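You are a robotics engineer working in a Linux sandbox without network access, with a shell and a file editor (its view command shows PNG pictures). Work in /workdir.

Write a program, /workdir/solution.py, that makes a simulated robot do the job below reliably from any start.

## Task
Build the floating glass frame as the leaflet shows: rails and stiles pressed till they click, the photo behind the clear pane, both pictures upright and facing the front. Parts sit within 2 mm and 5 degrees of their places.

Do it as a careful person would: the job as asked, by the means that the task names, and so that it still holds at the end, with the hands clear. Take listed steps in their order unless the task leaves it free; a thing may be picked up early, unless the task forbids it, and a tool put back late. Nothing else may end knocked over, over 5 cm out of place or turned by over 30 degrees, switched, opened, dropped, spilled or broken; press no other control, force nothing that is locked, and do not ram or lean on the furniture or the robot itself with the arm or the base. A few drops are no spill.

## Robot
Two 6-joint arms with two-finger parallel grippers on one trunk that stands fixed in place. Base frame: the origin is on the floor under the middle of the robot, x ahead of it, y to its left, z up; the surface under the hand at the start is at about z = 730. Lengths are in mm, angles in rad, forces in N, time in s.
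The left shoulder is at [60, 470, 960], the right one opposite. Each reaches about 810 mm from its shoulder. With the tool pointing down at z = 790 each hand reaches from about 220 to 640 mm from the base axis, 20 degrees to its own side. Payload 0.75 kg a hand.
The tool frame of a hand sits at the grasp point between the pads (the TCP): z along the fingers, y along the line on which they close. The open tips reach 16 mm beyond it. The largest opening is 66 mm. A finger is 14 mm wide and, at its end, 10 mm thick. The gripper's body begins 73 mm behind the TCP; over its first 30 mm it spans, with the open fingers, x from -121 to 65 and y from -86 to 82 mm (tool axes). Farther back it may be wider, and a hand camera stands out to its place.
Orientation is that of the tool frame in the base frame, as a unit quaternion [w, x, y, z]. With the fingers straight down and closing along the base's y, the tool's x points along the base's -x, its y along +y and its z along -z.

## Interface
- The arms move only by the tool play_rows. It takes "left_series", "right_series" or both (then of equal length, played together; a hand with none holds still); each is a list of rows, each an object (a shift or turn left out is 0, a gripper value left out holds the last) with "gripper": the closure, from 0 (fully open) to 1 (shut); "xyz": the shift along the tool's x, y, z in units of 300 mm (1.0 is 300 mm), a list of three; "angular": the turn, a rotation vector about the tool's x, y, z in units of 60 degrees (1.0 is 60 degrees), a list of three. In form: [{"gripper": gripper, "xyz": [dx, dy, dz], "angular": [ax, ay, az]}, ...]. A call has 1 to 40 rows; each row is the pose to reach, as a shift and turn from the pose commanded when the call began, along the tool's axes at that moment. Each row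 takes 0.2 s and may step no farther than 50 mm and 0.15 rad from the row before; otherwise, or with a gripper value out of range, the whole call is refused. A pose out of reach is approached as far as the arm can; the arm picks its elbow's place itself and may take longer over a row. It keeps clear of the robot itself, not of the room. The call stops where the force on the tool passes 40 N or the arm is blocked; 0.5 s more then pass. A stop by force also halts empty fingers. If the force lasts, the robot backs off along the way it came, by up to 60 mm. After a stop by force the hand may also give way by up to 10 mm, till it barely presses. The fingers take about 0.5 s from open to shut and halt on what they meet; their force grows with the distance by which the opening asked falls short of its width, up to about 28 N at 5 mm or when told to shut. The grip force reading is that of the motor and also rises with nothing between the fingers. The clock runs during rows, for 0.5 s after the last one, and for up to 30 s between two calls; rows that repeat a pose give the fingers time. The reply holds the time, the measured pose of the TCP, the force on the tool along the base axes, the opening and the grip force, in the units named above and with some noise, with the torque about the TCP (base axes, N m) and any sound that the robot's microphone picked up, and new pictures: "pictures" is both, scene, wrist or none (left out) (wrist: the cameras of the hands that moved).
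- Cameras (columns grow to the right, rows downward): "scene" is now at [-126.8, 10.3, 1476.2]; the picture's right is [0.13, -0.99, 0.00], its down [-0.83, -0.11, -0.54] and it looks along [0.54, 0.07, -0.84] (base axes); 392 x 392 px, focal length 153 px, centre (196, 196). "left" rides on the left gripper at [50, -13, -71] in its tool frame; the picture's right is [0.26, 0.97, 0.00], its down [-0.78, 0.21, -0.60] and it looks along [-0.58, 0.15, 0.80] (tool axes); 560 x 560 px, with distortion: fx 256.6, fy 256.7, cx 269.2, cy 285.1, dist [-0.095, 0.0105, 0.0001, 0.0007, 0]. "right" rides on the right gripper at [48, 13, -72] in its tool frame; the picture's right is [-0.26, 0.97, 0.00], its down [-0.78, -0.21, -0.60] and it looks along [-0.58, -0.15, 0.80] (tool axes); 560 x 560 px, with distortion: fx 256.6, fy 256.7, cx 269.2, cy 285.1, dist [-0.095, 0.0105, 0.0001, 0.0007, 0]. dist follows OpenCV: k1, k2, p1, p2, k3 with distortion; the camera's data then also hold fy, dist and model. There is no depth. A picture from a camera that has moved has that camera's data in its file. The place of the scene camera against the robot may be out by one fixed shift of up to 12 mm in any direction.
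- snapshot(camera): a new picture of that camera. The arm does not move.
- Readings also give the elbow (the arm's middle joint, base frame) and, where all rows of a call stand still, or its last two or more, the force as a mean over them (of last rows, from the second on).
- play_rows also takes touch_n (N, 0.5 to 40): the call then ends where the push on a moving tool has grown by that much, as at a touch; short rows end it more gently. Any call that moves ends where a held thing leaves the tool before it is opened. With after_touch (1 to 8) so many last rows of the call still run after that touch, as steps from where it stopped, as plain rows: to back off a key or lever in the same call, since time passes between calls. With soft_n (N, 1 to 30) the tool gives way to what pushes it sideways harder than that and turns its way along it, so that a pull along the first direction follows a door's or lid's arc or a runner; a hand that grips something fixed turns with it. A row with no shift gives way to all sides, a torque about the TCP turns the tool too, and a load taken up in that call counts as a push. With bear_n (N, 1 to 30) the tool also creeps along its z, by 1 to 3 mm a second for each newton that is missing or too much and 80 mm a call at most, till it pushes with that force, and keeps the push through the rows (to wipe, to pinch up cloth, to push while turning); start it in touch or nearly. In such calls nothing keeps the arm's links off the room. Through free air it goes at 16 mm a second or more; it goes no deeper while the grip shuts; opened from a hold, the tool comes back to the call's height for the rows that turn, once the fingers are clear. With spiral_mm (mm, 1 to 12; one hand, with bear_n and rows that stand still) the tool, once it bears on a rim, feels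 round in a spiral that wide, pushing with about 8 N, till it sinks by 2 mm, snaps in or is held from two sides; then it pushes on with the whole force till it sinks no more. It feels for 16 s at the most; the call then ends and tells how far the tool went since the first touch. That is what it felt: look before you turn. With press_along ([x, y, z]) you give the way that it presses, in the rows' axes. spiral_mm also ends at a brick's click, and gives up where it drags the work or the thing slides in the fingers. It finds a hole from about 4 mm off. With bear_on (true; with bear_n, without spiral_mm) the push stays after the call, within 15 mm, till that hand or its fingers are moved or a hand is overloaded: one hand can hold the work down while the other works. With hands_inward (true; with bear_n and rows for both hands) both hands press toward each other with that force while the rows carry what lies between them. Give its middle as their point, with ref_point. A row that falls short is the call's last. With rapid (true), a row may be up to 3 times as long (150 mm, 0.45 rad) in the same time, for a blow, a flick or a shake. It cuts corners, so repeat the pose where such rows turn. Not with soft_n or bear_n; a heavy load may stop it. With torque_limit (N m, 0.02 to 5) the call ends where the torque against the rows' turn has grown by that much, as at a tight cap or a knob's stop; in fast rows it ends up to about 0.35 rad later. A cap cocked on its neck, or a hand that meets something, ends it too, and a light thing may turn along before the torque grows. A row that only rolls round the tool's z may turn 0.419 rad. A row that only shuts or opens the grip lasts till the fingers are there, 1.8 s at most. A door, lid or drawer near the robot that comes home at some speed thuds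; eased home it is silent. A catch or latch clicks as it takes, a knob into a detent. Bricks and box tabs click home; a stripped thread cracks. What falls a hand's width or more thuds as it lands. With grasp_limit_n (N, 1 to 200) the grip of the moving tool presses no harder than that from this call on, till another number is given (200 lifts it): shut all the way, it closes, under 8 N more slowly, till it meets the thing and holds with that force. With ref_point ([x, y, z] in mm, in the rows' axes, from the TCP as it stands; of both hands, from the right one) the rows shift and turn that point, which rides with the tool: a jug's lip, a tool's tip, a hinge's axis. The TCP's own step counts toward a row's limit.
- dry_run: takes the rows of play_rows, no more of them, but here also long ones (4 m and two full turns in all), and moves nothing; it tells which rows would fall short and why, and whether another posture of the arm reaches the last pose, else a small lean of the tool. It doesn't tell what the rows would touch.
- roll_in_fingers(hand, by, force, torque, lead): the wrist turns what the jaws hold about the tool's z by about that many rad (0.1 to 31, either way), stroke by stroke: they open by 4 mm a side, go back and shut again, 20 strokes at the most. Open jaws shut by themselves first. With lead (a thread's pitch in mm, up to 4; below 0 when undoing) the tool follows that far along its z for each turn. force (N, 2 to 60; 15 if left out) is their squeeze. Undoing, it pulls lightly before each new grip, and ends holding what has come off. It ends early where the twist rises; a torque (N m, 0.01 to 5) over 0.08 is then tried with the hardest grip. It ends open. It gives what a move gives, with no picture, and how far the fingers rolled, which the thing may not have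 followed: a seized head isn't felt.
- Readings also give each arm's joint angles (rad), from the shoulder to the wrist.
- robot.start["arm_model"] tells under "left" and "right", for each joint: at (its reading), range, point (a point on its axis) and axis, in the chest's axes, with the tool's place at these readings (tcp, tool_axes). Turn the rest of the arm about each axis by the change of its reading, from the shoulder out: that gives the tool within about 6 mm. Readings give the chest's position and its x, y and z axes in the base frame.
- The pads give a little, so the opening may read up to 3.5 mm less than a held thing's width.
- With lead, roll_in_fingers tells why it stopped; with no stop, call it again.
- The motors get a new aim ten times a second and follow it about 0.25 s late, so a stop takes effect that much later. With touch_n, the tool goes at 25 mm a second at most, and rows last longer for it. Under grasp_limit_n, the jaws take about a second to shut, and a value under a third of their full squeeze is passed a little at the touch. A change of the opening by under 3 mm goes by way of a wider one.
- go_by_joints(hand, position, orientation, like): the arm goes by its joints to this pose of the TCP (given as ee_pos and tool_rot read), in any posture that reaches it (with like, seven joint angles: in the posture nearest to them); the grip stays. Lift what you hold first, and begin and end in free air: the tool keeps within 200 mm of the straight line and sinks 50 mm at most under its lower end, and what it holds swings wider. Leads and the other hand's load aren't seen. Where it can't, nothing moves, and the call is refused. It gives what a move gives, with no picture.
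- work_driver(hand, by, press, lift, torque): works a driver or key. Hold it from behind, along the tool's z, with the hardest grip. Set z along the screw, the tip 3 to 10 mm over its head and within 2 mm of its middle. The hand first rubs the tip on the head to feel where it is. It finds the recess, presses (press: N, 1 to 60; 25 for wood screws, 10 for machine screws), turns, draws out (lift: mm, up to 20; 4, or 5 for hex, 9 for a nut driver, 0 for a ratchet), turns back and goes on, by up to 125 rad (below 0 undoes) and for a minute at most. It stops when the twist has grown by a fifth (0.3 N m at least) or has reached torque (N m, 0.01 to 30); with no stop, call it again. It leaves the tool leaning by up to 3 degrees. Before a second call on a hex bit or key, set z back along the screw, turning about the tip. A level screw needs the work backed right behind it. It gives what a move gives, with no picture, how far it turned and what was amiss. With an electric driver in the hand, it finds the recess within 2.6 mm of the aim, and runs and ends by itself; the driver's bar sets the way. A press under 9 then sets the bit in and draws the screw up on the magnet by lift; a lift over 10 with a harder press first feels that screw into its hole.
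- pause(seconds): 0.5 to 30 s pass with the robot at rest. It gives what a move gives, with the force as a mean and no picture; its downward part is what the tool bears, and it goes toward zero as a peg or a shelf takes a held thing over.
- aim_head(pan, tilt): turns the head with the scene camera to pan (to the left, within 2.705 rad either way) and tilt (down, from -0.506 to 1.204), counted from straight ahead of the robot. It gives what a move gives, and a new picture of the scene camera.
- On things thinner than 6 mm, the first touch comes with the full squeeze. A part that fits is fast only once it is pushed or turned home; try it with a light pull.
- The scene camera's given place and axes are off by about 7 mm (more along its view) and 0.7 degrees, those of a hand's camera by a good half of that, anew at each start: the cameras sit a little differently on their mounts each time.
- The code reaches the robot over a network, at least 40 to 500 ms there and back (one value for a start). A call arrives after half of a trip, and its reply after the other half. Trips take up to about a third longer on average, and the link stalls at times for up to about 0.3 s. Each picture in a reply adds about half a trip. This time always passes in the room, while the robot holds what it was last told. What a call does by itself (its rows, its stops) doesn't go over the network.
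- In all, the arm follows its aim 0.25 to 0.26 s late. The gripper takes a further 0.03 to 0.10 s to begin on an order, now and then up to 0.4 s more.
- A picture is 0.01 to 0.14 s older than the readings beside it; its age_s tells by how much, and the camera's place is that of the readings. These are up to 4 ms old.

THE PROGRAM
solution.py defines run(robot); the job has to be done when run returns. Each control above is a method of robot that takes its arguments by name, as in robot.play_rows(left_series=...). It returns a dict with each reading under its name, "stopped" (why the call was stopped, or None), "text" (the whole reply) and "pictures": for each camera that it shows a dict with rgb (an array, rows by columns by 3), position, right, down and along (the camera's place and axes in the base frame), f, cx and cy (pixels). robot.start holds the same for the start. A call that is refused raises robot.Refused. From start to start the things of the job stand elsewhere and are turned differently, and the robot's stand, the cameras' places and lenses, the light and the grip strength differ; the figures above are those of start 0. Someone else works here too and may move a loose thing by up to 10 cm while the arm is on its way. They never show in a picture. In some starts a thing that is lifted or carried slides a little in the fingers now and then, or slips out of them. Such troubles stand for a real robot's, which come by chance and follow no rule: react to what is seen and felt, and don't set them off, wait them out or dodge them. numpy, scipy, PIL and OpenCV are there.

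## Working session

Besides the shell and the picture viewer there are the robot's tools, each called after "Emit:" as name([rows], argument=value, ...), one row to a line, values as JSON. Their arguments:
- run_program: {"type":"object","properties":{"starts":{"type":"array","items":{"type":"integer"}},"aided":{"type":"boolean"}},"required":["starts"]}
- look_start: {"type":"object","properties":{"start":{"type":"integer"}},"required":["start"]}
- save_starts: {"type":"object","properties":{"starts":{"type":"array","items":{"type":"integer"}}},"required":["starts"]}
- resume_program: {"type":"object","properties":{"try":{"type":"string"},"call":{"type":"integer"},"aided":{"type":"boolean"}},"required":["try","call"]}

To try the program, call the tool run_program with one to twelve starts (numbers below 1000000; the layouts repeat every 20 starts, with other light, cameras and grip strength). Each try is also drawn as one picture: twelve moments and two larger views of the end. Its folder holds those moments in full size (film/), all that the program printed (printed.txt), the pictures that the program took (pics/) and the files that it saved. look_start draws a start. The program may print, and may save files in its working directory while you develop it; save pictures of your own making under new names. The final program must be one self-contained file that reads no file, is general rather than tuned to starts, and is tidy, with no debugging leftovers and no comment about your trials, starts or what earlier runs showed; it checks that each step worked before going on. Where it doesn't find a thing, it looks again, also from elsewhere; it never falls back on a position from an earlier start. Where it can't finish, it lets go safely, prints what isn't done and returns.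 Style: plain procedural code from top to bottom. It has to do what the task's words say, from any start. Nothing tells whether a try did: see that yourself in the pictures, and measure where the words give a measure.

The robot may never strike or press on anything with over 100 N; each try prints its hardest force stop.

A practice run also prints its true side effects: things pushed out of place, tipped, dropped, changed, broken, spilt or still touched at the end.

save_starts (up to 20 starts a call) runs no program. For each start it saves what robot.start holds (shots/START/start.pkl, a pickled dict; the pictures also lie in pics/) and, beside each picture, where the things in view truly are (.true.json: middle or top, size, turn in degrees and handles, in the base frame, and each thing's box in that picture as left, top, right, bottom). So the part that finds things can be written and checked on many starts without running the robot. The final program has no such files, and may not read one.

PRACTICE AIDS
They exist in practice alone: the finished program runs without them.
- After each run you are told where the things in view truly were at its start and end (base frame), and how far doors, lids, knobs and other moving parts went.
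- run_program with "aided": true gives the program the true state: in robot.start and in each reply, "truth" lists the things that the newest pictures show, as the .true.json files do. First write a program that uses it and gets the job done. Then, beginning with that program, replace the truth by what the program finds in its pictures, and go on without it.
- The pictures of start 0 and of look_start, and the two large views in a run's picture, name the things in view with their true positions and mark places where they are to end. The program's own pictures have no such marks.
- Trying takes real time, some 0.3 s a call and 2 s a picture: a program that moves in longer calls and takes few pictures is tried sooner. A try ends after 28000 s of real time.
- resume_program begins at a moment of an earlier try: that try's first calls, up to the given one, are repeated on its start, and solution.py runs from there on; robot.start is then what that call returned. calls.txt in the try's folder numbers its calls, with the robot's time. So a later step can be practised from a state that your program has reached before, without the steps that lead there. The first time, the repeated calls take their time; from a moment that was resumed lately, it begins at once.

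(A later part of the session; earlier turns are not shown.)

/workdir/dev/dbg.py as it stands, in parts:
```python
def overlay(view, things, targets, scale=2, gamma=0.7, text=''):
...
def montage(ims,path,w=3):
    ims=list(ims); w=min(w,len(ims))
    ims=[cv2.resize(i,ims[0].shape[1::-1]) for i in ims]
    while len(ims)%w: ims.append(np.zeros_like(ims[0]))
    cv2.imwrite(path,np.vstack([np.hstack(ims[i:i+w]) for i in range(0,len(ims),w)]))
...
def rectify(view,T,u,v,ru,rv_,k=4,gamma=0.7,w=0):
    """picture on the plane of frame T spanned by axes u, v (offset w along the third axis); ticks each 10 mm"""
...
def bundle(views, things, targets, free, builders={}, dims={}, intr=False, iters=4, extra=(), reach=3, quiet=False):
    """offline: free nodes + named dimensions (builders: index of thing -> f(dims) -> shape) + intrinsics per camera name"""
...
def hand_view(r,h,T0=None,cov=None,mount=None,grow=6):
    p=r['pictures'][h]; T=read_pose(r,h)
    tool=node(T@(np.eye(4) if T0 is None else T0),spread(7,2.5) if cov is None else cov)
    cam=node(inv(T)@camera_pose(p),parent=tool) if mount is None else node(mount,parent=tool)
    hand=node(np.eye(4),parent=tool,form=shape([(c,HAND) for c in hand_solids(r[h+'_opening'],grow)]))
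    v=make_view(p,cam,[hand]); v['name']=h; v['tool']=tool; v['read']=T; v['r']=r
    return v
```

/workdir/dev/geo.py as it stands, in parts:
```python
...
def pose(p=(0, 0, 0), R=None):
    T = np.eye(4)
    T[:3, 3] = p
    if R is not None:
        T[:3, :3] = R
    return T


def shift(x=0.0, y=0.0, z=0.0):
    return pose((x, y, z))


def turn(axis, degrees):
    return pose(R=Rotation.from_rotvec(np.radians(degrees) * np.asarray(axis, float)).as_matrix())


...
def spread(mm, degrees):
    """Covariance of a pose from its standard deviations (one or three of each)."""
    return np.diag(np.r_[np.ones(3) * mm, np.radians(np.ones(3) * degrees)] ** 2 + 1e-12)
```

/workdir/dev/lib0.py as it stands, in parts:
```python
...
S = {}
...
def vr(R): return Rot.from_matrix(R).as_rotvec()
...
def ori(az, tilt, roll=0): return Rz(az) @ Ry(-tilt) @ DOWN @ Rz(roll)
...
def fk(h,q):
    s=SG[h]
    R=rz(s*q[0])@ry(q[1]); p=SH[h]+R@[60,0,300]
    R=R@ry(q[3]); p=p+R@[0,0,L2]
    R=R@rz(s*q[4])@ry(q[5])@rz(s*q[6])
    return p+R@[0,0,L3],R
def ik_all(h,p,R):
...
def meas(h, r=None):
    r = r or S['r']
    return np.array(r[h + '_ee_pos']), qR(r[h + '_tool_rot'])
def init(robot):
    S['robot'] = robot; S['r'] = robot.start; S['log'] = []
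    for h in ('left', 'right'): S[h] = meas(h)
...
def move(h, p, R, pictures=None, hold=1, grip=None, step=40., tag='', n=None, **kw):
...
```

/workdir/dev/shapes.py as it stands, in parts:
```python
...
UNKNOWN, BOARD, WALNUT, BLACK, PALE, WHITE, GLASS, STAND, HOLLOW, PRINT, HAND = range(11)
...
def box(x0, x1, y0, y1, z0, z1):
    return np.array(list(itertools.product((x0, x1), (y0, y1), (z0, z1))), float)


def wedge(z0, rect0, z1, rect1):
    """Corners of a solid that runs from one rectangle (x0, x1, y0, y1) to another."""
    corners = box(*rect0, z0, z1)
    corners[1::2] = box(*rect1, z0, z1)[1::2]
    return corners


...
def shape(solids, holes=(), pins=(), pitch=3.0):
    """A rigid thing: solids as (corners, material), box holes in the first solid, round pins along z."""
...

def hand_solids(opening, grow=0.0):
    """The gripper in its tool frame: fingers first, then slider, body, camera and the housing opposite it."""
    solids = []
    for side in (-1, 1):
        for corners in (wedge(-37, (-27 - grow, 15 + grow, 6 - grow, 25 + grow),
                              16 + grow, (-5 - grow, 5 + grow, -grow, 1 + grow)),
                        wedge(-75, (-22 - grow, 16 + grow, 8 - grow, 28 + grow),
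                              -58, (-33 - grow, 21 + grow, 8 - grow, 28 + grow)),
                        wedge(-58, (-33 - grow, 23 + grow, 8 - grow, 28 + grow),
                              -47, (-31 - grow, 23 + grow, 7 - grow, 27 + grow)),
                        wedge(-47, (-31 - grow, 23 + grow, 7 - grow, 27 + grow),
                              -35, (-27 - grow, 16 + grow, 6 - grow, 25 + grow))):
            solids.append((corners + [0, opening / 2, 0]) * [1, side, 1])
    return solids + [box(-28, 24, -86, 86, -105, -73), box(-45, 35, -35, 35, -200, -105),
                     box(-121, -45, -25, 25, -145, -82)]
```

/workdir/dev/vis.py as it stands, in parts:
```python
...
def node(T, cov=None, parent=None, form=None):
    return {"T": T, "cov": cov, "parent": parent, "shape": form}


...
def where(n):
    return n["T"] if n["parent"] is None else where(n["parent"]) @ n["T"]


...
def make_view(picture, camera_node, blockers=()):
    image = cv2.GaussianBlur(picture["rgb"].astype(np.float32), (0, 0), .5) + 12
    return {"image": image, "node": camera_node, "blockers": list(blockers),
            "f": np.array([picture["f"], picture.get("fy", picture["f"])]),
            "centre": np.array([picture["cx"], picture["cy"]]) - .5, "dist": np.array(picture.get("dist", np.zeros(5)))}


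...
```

```bash
cd /workdir; cat > dev/models.py <<'E'
D=dict(p0=-40.5,p1=-11.5,pl=66.6,pd=6,s0=33.2,s1=39.2,sl=91,
  gw=3.5,gd=5,gl=53,mw=8,m0=53,m1=61, sh=138,sg=3.5,sd=5,tw=7.5,tt=3.5,th=10,dr=3,dh=11,rh=16,
  bw=12,bb=14,bt=14,qw=33,q0=25,q1=121,kx=12,ky=30,kh=16,ks=2.5)
def plinth(d): return shape([(box(-55,55,-110,110,-20,0),WALNUT)],[box(d['p0'],d['p1'],-d['pl'],d['pl'],-d['pd'],0),box(d['s0'],d['s1'],-d['sl'],d['sl'],-12,0)])
def rail(d): return shape([(box(-14,14,-66,66,0,24),BLACK)],[box(-d['gw'],d['gw'],-d['m0'],d['m0'],24-d['gd'],24),box(-d['mw'],d['mw'],d['m0'],d['m1'],12,24),box(-d['mw'],d['mw'],-d['m1'],-d['m0'],12,24)])
def stile(d): return shape([(box(-14,14,-9,9,0,d['sh']),BLACK),(box(-d['tw'],d['tw'],-d['tt'],d['tt'],-d['th'],0),PALE)],
    [box(-d['sg'],d['sg'],9-d['sd'],9,0,d['sh']),box(-d['sg'],d['sg'],-9,d['sd']-9,0,d['sh'])],[(0,0,d['sh'],d['sh']+d['dh']-2,d['dr'])])
def top(d): return shape([(box(-14,14,-66,66,0,d['rh']),BLACK)])
def backdrop(d): return shape([(box(-2.5,2.5,-90,90,0,215),WHITE),(box(-2.55,-2.5,d['bw']-90,90-d['bw'],d['bb'],215-d['bt']),PRINT)],pitch=5)
def board(d): return shape([(box(-175,175,-400,400,-9,0),BOARD)],pitch=12)
MOUNT0={h:pose([48.4,s*12.9,-72.1],Rotation.from_matrix(np.c_[[-s*.256,.967,0],np.cross([-.577,-s*.153,.802],[-s*.256,.967,0]),[-.577,-s*.153,.802]]).as_matrix()) for h,s in (('left',-1),('right',1))}
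def finger(side):
    return shape([(wedge(-28,(-16.4,17.5,3.85,20.6),16,(-1.2,8.8,-.15,1.25))*[1,side,1],BLACK),
                  (wedge(-60,(-34,31,4,32),-24,(-23,20,2,25))*[1,side,1],HAND)],pitch=1.5)
def calibrate(r,h):
    best=None
    for k in range(4):
        cam=node(MOUNT0[h],spread((4,4,7),.3)); F=[node(shift(0,s*r[h+'_opening']/2,0),form=finger(s)) for s in (-1,1)]
        q=fit([make_view(r['pictures'][h],cam)],F,F,[cam],(55,14,5,3)); sc=q[0][0]+q[1][0]
        if best is None or sc>best[0]: best=(sc,cam['T'])
        if sc>1.5: break
    return best[1]
E
python3 - <<'E'
s=open('/workdir/dev/shapes.py').read()
a=s.index('def hand_solids'); s=s[:a]+'''def hand_solids(opening, grow=0.0):
    """The gripper in its tool frame: the fingers, then slider, body and the housing opposite the camera."""
    sections = [(16 + grow, (-1, 9, 0, 1)), (-35, (-21, 19, 5, 24)), (-47, (-27, 27, 6, 27)),
                (-58, (-28, 27, 8, 28)), (-75, (-18, 20, 8, 28))]
    sections = [(z, np.add(rect, [-grow, grow, -grow, grow])) for z, rect in sections]
    fingers = [(wedge(*b, *a) + [0, opening / 2, 0]) * [1, side, 1]
               for side in (-1, 1) for a, b in zip(sections, sections[1:])]
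    return fingers + [box(-28, 24, -86, 86, -105, -73), box(-45, 35, -35, 35, -200, -105),
                      box(-121, -45, -25, 25, -145, -82)]

'''
open('/workdir/dev/shapes.py','w').write(s)
E
cat > dev/a4.py <<'E'
for f in ('geo','shapes','vis','dbg','models'): exec(open(f'dev/{f}.py').read())
from lib0 import ik_all
L=pickle.load(open('runs/005_start0/log.pkl','rb'))
st=pickle.load(open('shots/0/start.pkl','rb')); MT={h:calibrate(st,h) for h in HANDS}
pl=node(shift(475,50,759),form=plinth(D)); bd=node(shift(425,50,739),form=board(D)); bk=node(shift(538,-205,850)@turn(Y,1)@shift(0,0,-107.5),spread(2,1),form=backdrop(D))
V=[]
for r in L[27:]:
    v=hand_view(r,'left',None,spread(5,2),MT['left'],2); c=v['tool']['cov']
    q=fit([v],[pl,bd,bk],[pl,bd,bk],[v['tool']],(30,14,5,3)); v['tool']['cov']=c; V.append(v)
bundle(V,[pl,bd,bk],[pl,bd,bk],[v['tool'] for v in V]+[bk],{2:backdrop},{k:D[k] for k in D})
print(tw(bk['T']))
for v in V:
    T=v['tool']['T']; qr=np.array(v['r']['left_joint angles']); qt=min(ik_all('left',T[:3,3],T[:3,:3])[0],key=lambda q:abs(q-qr).sum())
    print(T[:3,3]-v['read'][:3,3],tw(T@inv(v['read']))[3:],'dq',np.degrees(qt-qr)[[0,1,3,4,5,6]])
montage([overlay(v,[pl,bd,bk],[pl,bd,bk],1.5) for v in (V[1],V[18])],'pics/a.png',2)
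E
PYTHONPATH=dev python3 dev/a4.py | cut -c1-250
```

```text
Traceback (most recent call last):
  File "/workdir/dev/a4.py", line 1, in <module>
    for f in ('geo','shapes','vis','dbg','models'): exec(open(f'dev/{f}.py').read())
                                                    ~~~~^^^^^^^^^^^^^^^^^^^^^^^^^^^^
  File "<string>", line 4, in <module>
ModuleNotFoundError: No module named 'cv2'
```

```bash
cd /workdir; sed -i 's/^from lib0/sys.path.append("dev")\nfrom lib0/' dev/a4.py; python3 dev/a4.py | cut -c1-650
```

```text
rms 0.264 bias 0.00+-1.00
p0=-40.50(2.00) p1=-11.50(2.00) pl=66.60(2.00) pd=6.00(2.00) s0=33.20(2.00) s1=39.20(2.00) sl=91.00(2.00) gw=3.50(2.00) gd=5.00(2.00) gl=53.00(2.00) mw=8.00(2.00) m0=53.00(2.00) m1=61.00(2.00) sh=138.00(2.00) sg=3.50(2.00) sd=5.00(2.00) tw=7.50(2.00) tt=3.50(2.00) th=10.00(2.00) dr=3.00(2.00) dh=11.00(2.00) rh=16.00(2.00) bw=17.08(0.08) bb=7.44(0.35) bt=12.92(0.06) qw=33.00(2.00) q0=25.00(2.00) q1=121.00(2.00) kx=12.00(2.00) ky=30.00(2.00) kh=16.00(2.00) ks=2.50(2.00)
[ 540.55 -206.74  744.51    0.03   -1.3    -0.11]
[1.68 3.48 0.2 ] [1.13 1.3  0.93] dq [-0.37  0.87 -2.25 -0.2   2.87  1.01]
[1.53 3.71 0.2 ] [1.12 1.26 0.92] dq [-0.31  0.92 -2.18 -0.11  2.84  1.01]
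[1.56 3.86 0.38] [1.11 1.28 0.9 ] dq [-0.35  0.95 -2.18 -0.14  2.88  1.04]
[1.51 3.78 0.11] [1.11 1.22 0.86] dq [-0.32  0.82 -2.18 -0.22  2.88  1.01]
[1.49 3.81 0.85] [1.17 1.19 0.87] dq [-0.28  0.77 -2.05 -0.24  2.71  1.01]
[1.45 3.74 0.68] [1.23 1.18 0.81] dq [-0.29  0.75 -1.97 -0.28  2.69  1.11]
[1.3  3.6  0.13] [1.15 1.05 0.88] dq [-0.27  0.78 -1.67 -0.33  2.42  1.12]
[1.53 3.81 0.49] [1.29 1.2  0.85] dq [-0.26  0.81 -2.07 -0.2   2.76  1.12]
[1.49 3.7  0.46] [1.15 1.15 0.86] dq [-0.33  0.81 -2.03 -0.26  2.65  1.08]
[1.34 3.31 0.45] [1.15 1.23 0.94] dq [-0.27  0.82 -2.08 -0.2   2.82  1.13]
[1.51 3.63 0.66] [1.13 1.32 0.91] dq [-0.31  0.87 -2.29 -0.16  2.94  1.04]
[1.11 3.54 0.26] [1.25 1.27 0.95] dq [-0.29  0.84 -2.13 -0.24  2.84  1.02]
[1.38 3.7  0.44] [0.99 1.26 0.97] dq [-0.34  0.84 -2.25 -0.16  2.77  1.07]
[1.61 3.56 0.21] [1.05 1.31 0.95] dq [-0.32  0.91 -2.33 -0.17  2.92  1.04]
[1.45 3.58 0.25] [1.02 1.21 1.03] dq [-0.33  1.01 -2.25 -0.25  2.92  1.02]
[1.72 3.55 0.18] [1.05 1.28 1.04] dq [-0.28  0.97 -2.4  -0.13  2.9   1.07]
[1.57 3.61 0.34] [0.95 1.3  1.02] dq [-0.29  1.08 -2.43 -0.06  2.99  1.  ]
[ 1.47  3.7  -0.09] [0.82 1.33 1.04] dq [-0.34  1.05 -2.43 -0.04  2.97  0.92]
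[ 3.41  7.15 -0.45] [-0.5   2.76  0.62] dq [-1.33  0.86 -1.99  2.6   2.78 -0.96]
[ 1.54  3.61 -0.21] [0.77 1.33 1.01] dq [-0.3   1.06 -2.45 -0.04  2.97  0.94]
[ 1.42  3.63 -0.2 ] [0.92 1.33 1.03] dq [-0.29  1.03 -2.3  -0.12  2.84  0.97]
[1.53 3.7  0.01] [1.   1.26 1.09] dq [-0.3   0.89 -2.23 -0.18  2.79  1.04]
[1.35 3.68 0.19] [1.02 1.2  1.09] dq [-0.27  0.98 -2.24 -0.17  2.82  1.08]
[1.44 3.61 0.08] [1.   1.39 1.02] dq [-0.32  0.94 -2.23 -0.19  2.8   0.92]
[ 1.64  3.46 -0.05] [1.03 1.15 0.99] dq [-0.35  0.95 -2.19 -0.15  2.82  1.05]
```

```bash
cd /workdir
cat > dev/t4.py <<'E'
def qof(h,p,R,ref):
    return min(ik_all(h,p,R)[0],key=lambda q:abs(q-ref).sum())
def play(h,poses,**kw):
    p0,R0=S[h]
    rows=[{'xyz':list(R0.T@(p-p0)/300),'angular':list(vr(R0.T@R)/(np.pi/3))} for p,R in poses]
    r=S['robot'].play_rows(**{h+'_series':rows},**kw); S['r']=r; S[h]=poses[-1]
    return r
def rep(tag,h,p,R):
    pm,Rm=meas(h); q=np.array(S['r'][h+'_joint angles'])
    print(tag,'err',pm-p,np.degrees(vr(Rm@R.T)),'dq',np.degrees(q-qof(h,p,R,q))[[0,1,3,4,5,6]],'F',S['r'][h+'_contact_force'])
def run(robot):
    init(robot); h='left'
    move('right', [300, -330, 1000], ori(0,10))
    p,R=np.array([449,50,830.]),ori(-90,30)
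    move(h,p+[0,0,60],R); move(h,p,R)
    for k in range(3):
        S['r']=robot.pause(seconds=2); rep('pause',h,p,R)
    for k in range(1,13):
        play(h,[(p+[0,0,-.3*k],R)]); rep('z%.1f'%(-.3*k),h,p,R)
    for k in range(1,17):
        play(h,[(p+[.5*k,0,-3.6],R)]); rep('x%.1f'%(.5*k),h,p,R)
    q0=qof(h,p,R,np.array(S['r'][h+'_joint angles']))
    for j in (0,1,3,4,5,6):
        for s in (1,-1):
            for a in (3,4):
                q=q0.copy(); q[j]+=np.radians(a*s*(.7 if j<4 else 1)); play(h,[fk(h,q)]*2); rep('j%d %d'%(j,a*s),h,*fk(h,q))
    rng=np.random.default_rng(0)
    A=np.radians([.5,1.6,0,1.0,.5,.6,.6])
    for k in range(10):
        t=p+rng.uniform(-2,2,3); q=qof(h,t,R,q0)
        poses=[]
        for i in range(10): poses+=[fk(h,q+A*(-1)**i*(1-i/11))]*2
        play(h,poses+[(t,R)]); rep('dither',h,t,R)
E
cat dev/lib0.py dev/t4.py > solution.py
```

```text
(no output)
```

Emit:
run_program(starts=[0])

```text
start 0: the program ran to its end; ended at 128 s after 68 calls; force stops 0; side effects: none; picture: runs/006_start0/film.png
truly, at the start (base frame, mm): sunset photo pane middle [443.0, 290.0, 816.0], turned -90.0 degrees; clear cover pane middle [518.0, 350.0, 816.0], turned -90.0 degrees; backdrop picture middle [538.0, -205.0, 850.0], turned -90.0 degrees; mortised bottom rail middle [395.0, 299.0, 751.0], turned -98.0 degrees; grooved stile middle [368.0, -132.0, 753.0], turned -88.0 degrees; grooved stile middle [360.0, -186.0, 753.0], turned -93.0 degrees; nailed top rail middle [412.0, -285.0, 747.0], turned -137.0 degrees; floating frame parts board middle [425.0, 50.0, 745.0], turned -90.0 degrees; weighted plinth middle [475.0, 50.0, 749.0], turned -90.0 degrees; round foot middle [520.0, -445.0, 739.0],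 turned -90.0 degrees
truly, at the end (base frame, mm): sunset photo pane middle [443.0, 290.0, 816.0], turned -90.0 degrees; clear cover pane middle [518.0, 350.0, 816.0], turned -90.0 degrees; backdrop picture middle [538.0, -205.0, 850.0], turned -90.0 degrees; mortised bottom rail middle [395.0, 299.0, 751.0], turned -98.0 degrees; grooved stile middle [368.0, -132.0, 753.0], turned -88.0 degrees; grooved stile middle [360.0, -186.0, 753.0], turned -93.0 degrees; nailed top rail middle [412.0, -285.0, 747.0], turned -137.0 degrees; weighted plinth middle [475.0, 50.0, 749.0], turned -90.0 degrees; floating frame parts board middle [425.0, 50.0, 745.0], turned -90.0 degrees; floating glass frame leaflet middle [756.0, 41.0, 863.0], turned -86.0 degrees; round foot middle [520.0, -445.0, 739.0], turned -90.0 degrees; finial collar middle [520.0, -525.0, 735.0], turned -90.0 degrees; tapered stem middle [610.0, -445.0, 741.0], turned -90.0 degrees
.77  3.19] [-0.25  0.18  0.1 ] dq [ 0.03 -0.22 -0.    0.19  0.31  0.06] F [-5.2, 3.9, 0.7]
j4 3 err [ 2.48 -2.61  6.32] [-0.56 -0.6  -0.21] dq [ 0.03 -0.11 -0.8   0.    0.2  -0.12] F [0.9, -1.0, 1.6]
j4 4 err [ 1.71 -2.2   5.43] [-0.42 -0.54 -0.27] dq [ 0.03 -0.11 -0.63 -0.08  0.2  -0.12] F [-0.2, 0.7, 1.6]
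j4 -3 err [-0.54 -1.45  2.69] [-0.44  0.06  0.12] dq [ 0.03 -0.11 -0.11  0.44  0.08 -0.12] F [1.3, -0.2, 1.7]
j4 -4 err [-0.47 -1.71  2.45] [-0.54 -0.   -0.16] dq [ 0.03 -0.11 -0.11  0.53  0.08 -0.4 ] F [1.1, -0.1, 0.9]
j5 3 err [ 0.06 -0.96  2.51] [-0.24 -0.09 -0.13] dq [ 0.03 -0.11 -0.22  0.02  0.18 -0.12] F [-1.3, 0.4, 0.9]
j5 4 err [ 0.74 -1.18  2.41] [-0.36 -0.22  0.07] dq [ 0.03 -0.11 -0.22  0.14 -0.02 -0.12] F [-3.1, 2.0, 0.6]
j5 -3 err [ 0.24 -1.01  2.62] [-0.17 -0.05 -0.08] dq [ 0.03 -0.05 -0.28  0.02  0.16 -0.  ] F [-1.5, 1.0, -0.5]
j5 -4 err [ 0.06 -1.11  2.55] [-0.27 -0.01 -0.01] dq [ 0.03 -0.05 -0.28  0.19  0.3  -0.12] F [0.4, 1.0, 1.7]
j6 3 err [-0.3 -1.   2.6] [-0.1   0.05 -0.24] dq [ 0.03 -0.05 -0.28  0.02  0.49 -0.25] F [-4.8, 4.3, 0.2]
j6 4 err [-0.2 -1.3  2.8] [-0.28  0.09 -0.33] dq [ 0.03 -0.05 -0.4   0.14  0.49 -0.33] F [-3.1, 3.2, 0.1]
j6 -3 err [ 0.2 -1.   2.7] [-0.15  0.32  0.06] dq [ 0.03 -0.05 -0.51 -0.09  0.49  0.48] F [-4.4, 3.3, 0.0]
j6 -4 err [ 0.2 -1.   2.7] [-0.09  0.2   0.17] dq [ 0.03 -0.05 -0.51 -0.21  0.49  0.45] F [-1.9, 2.8, 0.7]
dither err [-0.55 -0.08 -5.96] [ 0.16  0.27 -0.24] dq [-0.01  0.79 -0.33  0.17 -0.01 -0.51] F [3.4, -3.4, 0.4]
dither err [ 0.33 -0.65 -2.65] [ 0.24  0.39 -0.1 ] dq [-0.    0.63 -0.73 -0.28  0.46  0.26] F [-0.9, 0.8, 0.7]
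dither err [-2.33  1.38 -8.27] [ 0.41  0.88 -0.15] dq [-0.03  0.93  0.04  0.27  0.16 -0.22] F [0.4, -0.8, -0.4]
dither err [-0.44  0.84 -3.91] [ 0.18  0.49 -0.05] dq [-0.14  0.57 -0.15  0.05  0.11 -0.04] F [0.8, -0.3, 0.1]
dither err [ 0.27  0.47 -4.92] [0.34 0.53 0.11] dq [-0.09  0.83 -0.61 -0.22  0.38  0.26] F [-0.5, 0.9, -0.9]
dither err [-1.5   0.85 -7.07] [ 0.34  0.65 -0.09] dq [ 0.    0.82 -0.13  0.15  0.03 -0.09] F [-0.7, 0.3, -0.8]
dither err [ 0.9  -0.09 -3.21] [ 0.    0.31 -0.08] dq [-0.12  0.75 -0.71  0.17  0.39 -0.2 ] F [2.1, -1.8, 1.0]
dither err [-0.5   1.52 -6.89] [0.36 0.51 0.03] dq [-0.08  0.81 -0.23 -0.06  0.09 -0.03] F [0.3, -0.5, -1.8]
dither err [-0.66  0.77 -8.39] [0.49 0.73 0.22] dq [-0.04  1.06 -0.4  -0.02  0.07  0.18] F [1.9, -1.4, -1.8]
dither err [-1.12 -0.94 -4.3 ] [ 0.08  0.35 -0.26] dq [ 0.06  0.74 -0.43  0.22  0.18 -0.32] F [1.8, -1.6, -0.8]
```

```bash
cd /workdir; head -48 runs/006_start0/printed.txt | cut -c1-150
```

```text
0  right cmd [ 300. -330. 1000.] err [ 2.5  2.5 -1.2] [-0.09  0.82 -0.24] F [4.3, 2.2, 0.7] op 66.1 stop None
1  left cmd [449.  50. 890.] err [-1.6 -0.3  4.3] [-0.33 -0.18 -0.04] F [-6.1, 4.5, -0.4] op 65.8 stop None
2  left cmd [449.  50. 830.] err [ 2.1 -3.6 10.3] [-0.77 -0.61 -0.09] F [1.5, -1.2, 2.4] op 65.8 stop None
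pause err [ 1.8 -3.2  8.9] [-0.69 -0.53 -0.11] dq [ 0.03 -0.51 -0.63  0.02  0.31  0.17] F [0.7, -0.4, 1.7]
pause err [ 1.5 -2.9  8. ] [-0.59 -0.43 -0.05] dq [ 0.03 -0.45 -0.63  0.02  0.31  0.17] F [0.1, -0.6, 2.1]
pause err [ 1.2 -2.6  7.2] [-0.59 -0.39  0.1 ] dq [ 0.03 -0.45 -0.51  0.14  0.2   0.06] F [-0.6, 0.3, 2.3]
z-0.3 err [ 1.3 -2.6  7. ] [-0.59 -0.43 -0.05] dq [ 0.03 -0.45 -0.51  0.14  0.2   0.06] F [0.4, -0.9, 2.0]
z-0.6 err [ 1.1 -2.6  6.7] [-0.59 -0.43 -0.05] dq [ 0.03 -0.34 -0.51  0.14  0.08 -0.  ] F [0.8, 0.1, 1.7]
z-0.9 err [ 0.8 -2.4  5.8] [-0.59 -0.43 -0.05] dq [ 0.03 -0.34 -0.28  0.19 -0.03 -0.23] F [1.6, -0.9, 1.2]
z-1.2 err [ 1.  -2.4  5.4] [-0.59 -0.43 -0.05] dq [ 0.03 -0.34 -0.22  0.31 -0.09 -0.23] F [1.3, -1.0, 1.8]
z-1.5 err [ 0.6 -2.4  5.1] [-0.59 -0.43 -0.05] dq [ 0.03 -0.34 -0.22  0.31 -0.09 -0.23] F [1.0, -0.9, 0.8]
z-1.8 err [ 0.6 -2.4  4.8] [-0.59 -0.43 -0.05] dq [ 0.03 -0.34 -0.22  0.31 -0.2  -0.23] F [1.3, -0.2, 0.7]
z-2.1 err [ 0.6 -2.3  4.4] [-0.59 -0.43 -0.05] dq [ 0.03 -0.22 -0.11  0.31 -0.2  -0.23] F [0.8, 0.4, 1.6]
z-2.4 err [ 0.5 -2.2  4.1] [-0.67 -0.35 -0.07] dq [ 0.03 -0.22 -0.11  0.31 -0.2  -0.23] F [0.8, -0.3, 2.6]
z-2.7 err [ 0.4 -1.8  3.8] [-0.49 -0.33  0.01] dq [ 0.03 -0.22 -0.11  0.31 -0.2  -0.34] F [0.9, -0.1, 1.4]
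z-3.0 err [ 0.2 -1.8  3. ] [-0.51 -0.36 -0.07] dq [ 0.03 -0.11 -0.11  0.42 -0.2  -0.4 ] F [-2.9, 1.2, 1.5]
z-3.3 err [ 0.1 -1.7  2.3] [-0.51 -0.36 -0.07] dq [ 0.03 -0.11 -0.11  0.42 -0.32 -0.4 ] F [-2.3, 1.8, 0.7]
z-3.6 err [ 0.1 -1.7  2.2] [-0.51 -0.36 -0.07] dq [ 0.03 -0.11 -0.11  0.42 -0.32 -0.4 ] F [-1.6, 1.9, 2.0]
x0.5 err [ 0.1 -1.7  2. ] [-0.51 -0.36 -0.07] dq [ 0.03 -0.05 -0.11  0.42 -0.32 -0.4 ] F [-1.1, 2.6, 1.2]
x1.0 err [ 0.2 -1.7  1.5] [-0.51 -0.2  -0.11] dq [ 0.03 -0.05 -0.11  0.42 -0.32 -0.4 ] F [-3.8, 2.8, 1.5]
x1.5 err [ 0.3 -1.7  1.4] [-0.51 -0.2  -0.11] dq [ 0.03  0.06 -0.11  0.42 -0.32 -0.4 ] F [-3.1, 2.8, 1.7]
x2.0 err [ 0.4 -1.7  0.6] [-0.41 -0.26 -0.02] dq [ 0.03  0.18 -0.11  0.42 -0.32 -0.4 ] F [-4.6, 4.4, 0.5]
x2.5 err [ 0.6 -1.7  0.5] [-0.41 -0.26 -0.02] dq [ 0.03  0.18 -0.22  0.42 -0.32 -0.4 ] F [-5.3, 3.8, 0.1]
x3.0 err [ 1.6 -1.7  1.1] [-0.49 -0.18 -0.04] dq [-0.03  0.29 -0.4   0.42 -0.2  -0.4 ] F [-4.3, 4.4, 0.6]
x3.5 err [ 1.8 -1.8  0.8] [-0.49 -0.18 -0.04] dq [-0.03  0.29 -0.51  0.42 -0.2  -0.4 ] F [-3.5, 3.5, 0.8]
x4.0 err [ 2.  -1.9  1.1] [-0.49 -0.18 -0.04] dq [-0.03  0.35 -0.63  0.42 -0.09 -0.4 ] F [-6.1, 4.3, 1.1]
x4.5 err [ 2.6 -1.9  0.9] [-0.49 -0.18 -0.04] dq [-0.03  0.35 -0.68  0.42 -0.09 -0.4 ] F [-5.7, 5.0, 0.0]
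x5.0 err [ 2.9 -2.1  1. ] [-0.51 -0.2  -0.11] dq [-0.03  0.46 -0.8   0.31 -0.03 -0.4 ] F [-6.0, 4.8, 0.2]
x5.5 err [ 3.9 -1.3  0.6] [-0.59 -0.23  0.06] dq [-0.26  0.46 -0.91  0.31  0.08 -0.4 ] F [-5.0, 3.5, 1.5]
x6.0 err [ 4.2 -1.5  1.1] [-0.41 -0.26 -0.02] dq [-0.26  0.58 -1.03  0.31  0.2  -0.4 ] F [-6.2, 4.3, 0.5]
x6.5 err [ 5.  -1.5  0.8] [-0.41 -0.26 -0.02] dq [-0.37  0.75 -1.31  0.31  0.31 -0.4 ] F [-5.1, 3.9, 1.4]
x7.0 err [ 5.2 -1.5  0.8] [-0.51 -0.2  -0.11] dq [-0.37  0.75 -1.43  0.19  0.37 -0.4 ] F [-5.9, 4.5, 0.6]
x7.5 err [ 5.4 -1.5  0.4] [-0.41 -0.26 -0.02] dq [-0.37  0.86 -1.48  0.19  0.37 -0.4 ] F [-6.1, 4.6, 1.3]
x8.0 err [ 6.8 -1.9  0.1] [-0.41 -0.26 -0.02] dq [-0.37  0.98 -1.71  0.19  0.37 -0.4 ] F [-5.5, 4.7, 0.9]
j0 3 err [ 0.25 -0.23 -6.7 ] [ 0.17  0.43 -0.03] dq [-0.07  1.09 -0.63  0.14  0.2  -0.23] F [3.3, -2.8, -0.4]
j0 4 err [ 1.18  0.6  -6.6 ] [ 0.25  0.5  -0.02] dq [-0.14  1.09 -0.63  0.14  0.2  -0.12] F [1.8, -1.5, -0.7]
j0 -3 err [-1.33 -2.14 -5.7 ] [ 0.07  0.38 -0.36] dq [ 0.12  0.98 -0.63  0.19  0.2  -0.23] F [-4.1, 2.8, -0.3]
j0 -4 err [-1.25 -2.7  -4.8 ] [-0.19  0.49 -0.33] dq [ 0.13  0.98 -0.68  0.42  0.2  -0.4 ] F [2.4, -1.5, -0.2]
j1 3 err [ 2.27 -1.77  4.6 ] [-0.59 -0.21 -0.04] dq [-0.03 -0.03 -0.68  0.14  0.31 -0.12] F [-3.6, 3.0, 1.6]
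j1 4 err [ 2.43 -2.97  6.55] [-0.7  -0.57 -0.  ] dq [ 0.03 -0.33 -0.51  0.19  0.08 -0.12] F [0.4, -0.5, 1.9]
j1 -3 err [ -3.18   1.38 -20.07] [ 1.16  1.76 -0.12] dq [ 0.03  2.39 -0.51  0.14  0.31 -0.  ] F [2.6, -3.1, -3.3]
j1 -4 err [ -2.98   1.1  -20.07] [ 1.19  1.68 -0.21] dq [ 0.03  2.35 -0.63  0.14  0.31 -0.12] F [1.2, -1.6, -2.4]
j3 3 err [ 1.77 -2.75  6.73] [-0.67 -0.68 -0.25] dq [ 0.03 -0.34 -0.49  0.19  0.08 -0.34] F [1.6, -1.5, 1.5]
j3 4 err [ 2.7  -3.52  7.85] [-0.86 -0.65 -0.31] dq [ 0.03 -0.34 -0.73  0.31  0.2  -0.34] F [-0.8, -0.5, 0.9]
j3 -3 err [-0.53 -0.63  3.74] [-0.26  0.03  0.  ] dq [ 0.03 -0.22 -0.13  0.14  0.31  0.17] F [-6.1, 4.5, 1.4]
j3 -4 err [-0.8  -0.77  3.19] [-0.25  0.18  0.1 ] dq [ 0.03 -0.22 -0.    0.19  0.31  0.06] F [-5.2, 3.9, 0.7]
j4 3 err [ 2.48 -2.61  6.32] [-0.56 -0.6  -0.21] dq [ 0.03 -0.11 -0.8   0.    0.2  -0.12] F [0.9, -1.0, 1.6]
j4 4 err [ 1.71 -2.2   5.43] [-0.42 -0.54 -0.27] dq [ 0.03 -0.11 -0.63 -0.08  0.2  -0.12] F [-0.2, 0.7, 1.6]
```

```bash
cd /workdir; cat > dev/a5.py <<'E'
for f in ('geo','shapes','vis','dbg','models'): exec(open(f'dev/{f}.py').read())
L=pickle.load(open('runs/004_start0/log.pkl','rb'))
st=pickle.load(open('shots/0/start.pkl','rb')); MT={h:calibrate(st,h) for h in HANDS}
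flat=spread((3,3,0.01),(0.01,0.01,2))
def lying(x,y,yaw): 
    base=node(shift(x,y,753)@turn(Z,yaw+90),flat); return node(turn(Y,-90)@shift(0,0,-69),parent=base,form=stile(D))
pl=node(shift(487,48,759)@turn(Z,2),flat,form=plinth(D)); bd=node(shift(438,47,739)@turn(Z,2),flat,form=board(D))
s1=lying(385,-137,-87); s2=lying(378,-191,-92); tp=node(shift(433,-288,739)@turn(Z,-46),flat,form=top(D))
bk=node(shift(557,-205,850)@turn(Z,2)@shift(0,0,-107.5),spread(2,1),form=backdrop(D))
TH=[pl,bd,s1,s2,tp,bk]; V=[]
for i in (28,27,26,25,24,23,22):
    r=L[i]
    v=hand_view(r,'right',None,spread(5,2),MT['right'],2); c=v['tool']['cov']; T=v['tool']['T']; best=None
    for k in range(4):
        v['tool']['T']=T; q=fit([v],TH,TH,[v['tool']],(35,14,5,3)); v['tool']['cov']=c; n=sum(a[1] for a in q)
        if best is None or n>best[0]: best=(n,v['tool']['T'],q)
    v['tool']['T']=best[1]; V.append(v); print(i,np.round(best[2],2).ravel(),tw(inv(v['read'])@v['tool']['T']))
dims={k:D[k] for k in ('sh','sg','sd','tw','tt','th','dr','dh','rh','bw','bb','bt')}
free=[v['tool'] for v in V]+[bd,s1['parent'],s2['parent'],tp,bk]
for reach in (5,3):
  bundle(V,TH,TH,free,{2:lambda d:stile({**D,**d}),3:lambda d:stile({**D,**d}),4:lambda d:top({**D,**d}),5:lambda d:backdrop({**D,**d})},dims,iters=6,reach=reach,extra=['bias'])
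for n in free[len(V):]: print(tw(n['T']))
montage([overlay(v,TH,TH,1.5)[240:] for v in (V[2],V[4],V[5],V[6])],'pics/a.png',2)
montage([rectify(V[k],where(s),Z,X,(a,a+40),(-20,20),10,w=w) for k,s,a,w in ((6,s2,-20,-3.5),(5,s1,-20,-3.5),(6,s2,120,0),(5,s1,120,0))]+
 [rectify(V[k],where(s),Z,Y,(a,a+40),(-20,20),10,w=w) for k,s,a,w in ((3,s2,-20,7.5),(3,s1,-20,7.5))]+[rectify(V[4],where(s2),Y,X,(-20,20),(-20,20),10,w=dims['sh']),rectify(V[4],where(s2),Z,Y,(120,160),(-20,20),10,w=0)],'pics/b.png',4)
E
python3 dev/a5.py | cut -c1-650
```

```text
28 [  0.98 235.     1.    44.     0.95  87.     0.71 127.     1.   105.     0.45 196.  ] [ 4.35  3.99 -2.05 -3.66  1.03  3.57]
27 [  0.97 263.     0.84  36.     0.88  95.     0.85  53.     0.99 107.     0.44 151.  ] [ 7.87 -1.11 -1.75 -1.8   1.87  5.63]
26 [  0.99 113.     0.4    6.     0.85  72.     0.78  39.     0.89  86.     0.38  90.  ] [ 3.36 -1.78 -1.24 -2.34  1.48  6.4 ]
25 [  1.     3.     0.32   8.     0.64  70.     0.76  88.     1.   100.     0.19  21.  ] [ 1.63  2.2  -1.08 -2.81 -1.38  5.72]
24 [  0.89 228.     0.41  13.     0.8  168.     0.92 150.     0.8   28.     0.08  11.  ] [-0.45 -9.59 -5.08  2.3  -0.86  6.74]
23 [  0.86 225.     0.75  33.     0.81 155.     0.62  62.     0.     0.     0.18   8.  ] [ 0.72 -7.73 -7.27  2.28 -1.74  6.05]
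22 [  0.87 224.     1.    18.     0.77 104.     0.99 171.     0.22   6.     0.14   8.  ] [  5.01 -10.11  -9.17   3.31  -0.33   5.52]
rms 0.334 bias -0.18+-0.03
sh=137.91(0.14) sg=3.47(0.04) sd=5.04(0.09) tw=7.30(0.09) tt=3.85(0.06) th=12.24(0.12) dr=2.98(0.05) dh=11.00(2.00) rh=17.15(0.12) bw=11.85(0.86) bb=12.77(0.37) bt=13.12(0.17)
rms 0.314 bias -0.18+-0.03
sh=137.61(0.14) sg=3.47(0.04) sd=5.09(0.09) tw=7.44(0.09) tt=3.78(0.06) th=12.76(0.11) dr=2.99(0.05) dh=11.00(2.00) rh=16.89(0.11) bw=11.37(0.82) bb=13.06(0.36) bt=13.14(0.17)
[436.82  44.8  739.     0.    -0.     2.15]
[ 383.71 -138.07  753.      0.      0.01    3.67]
[ 377.29 -192.77  753.     -0.     -0.     -1.28]
[ 434.88 -290.71  739.      0.      0.    -45.16]
[ 555.18 -205.52  744.34   -0.13    0.66    2.4 ]
```

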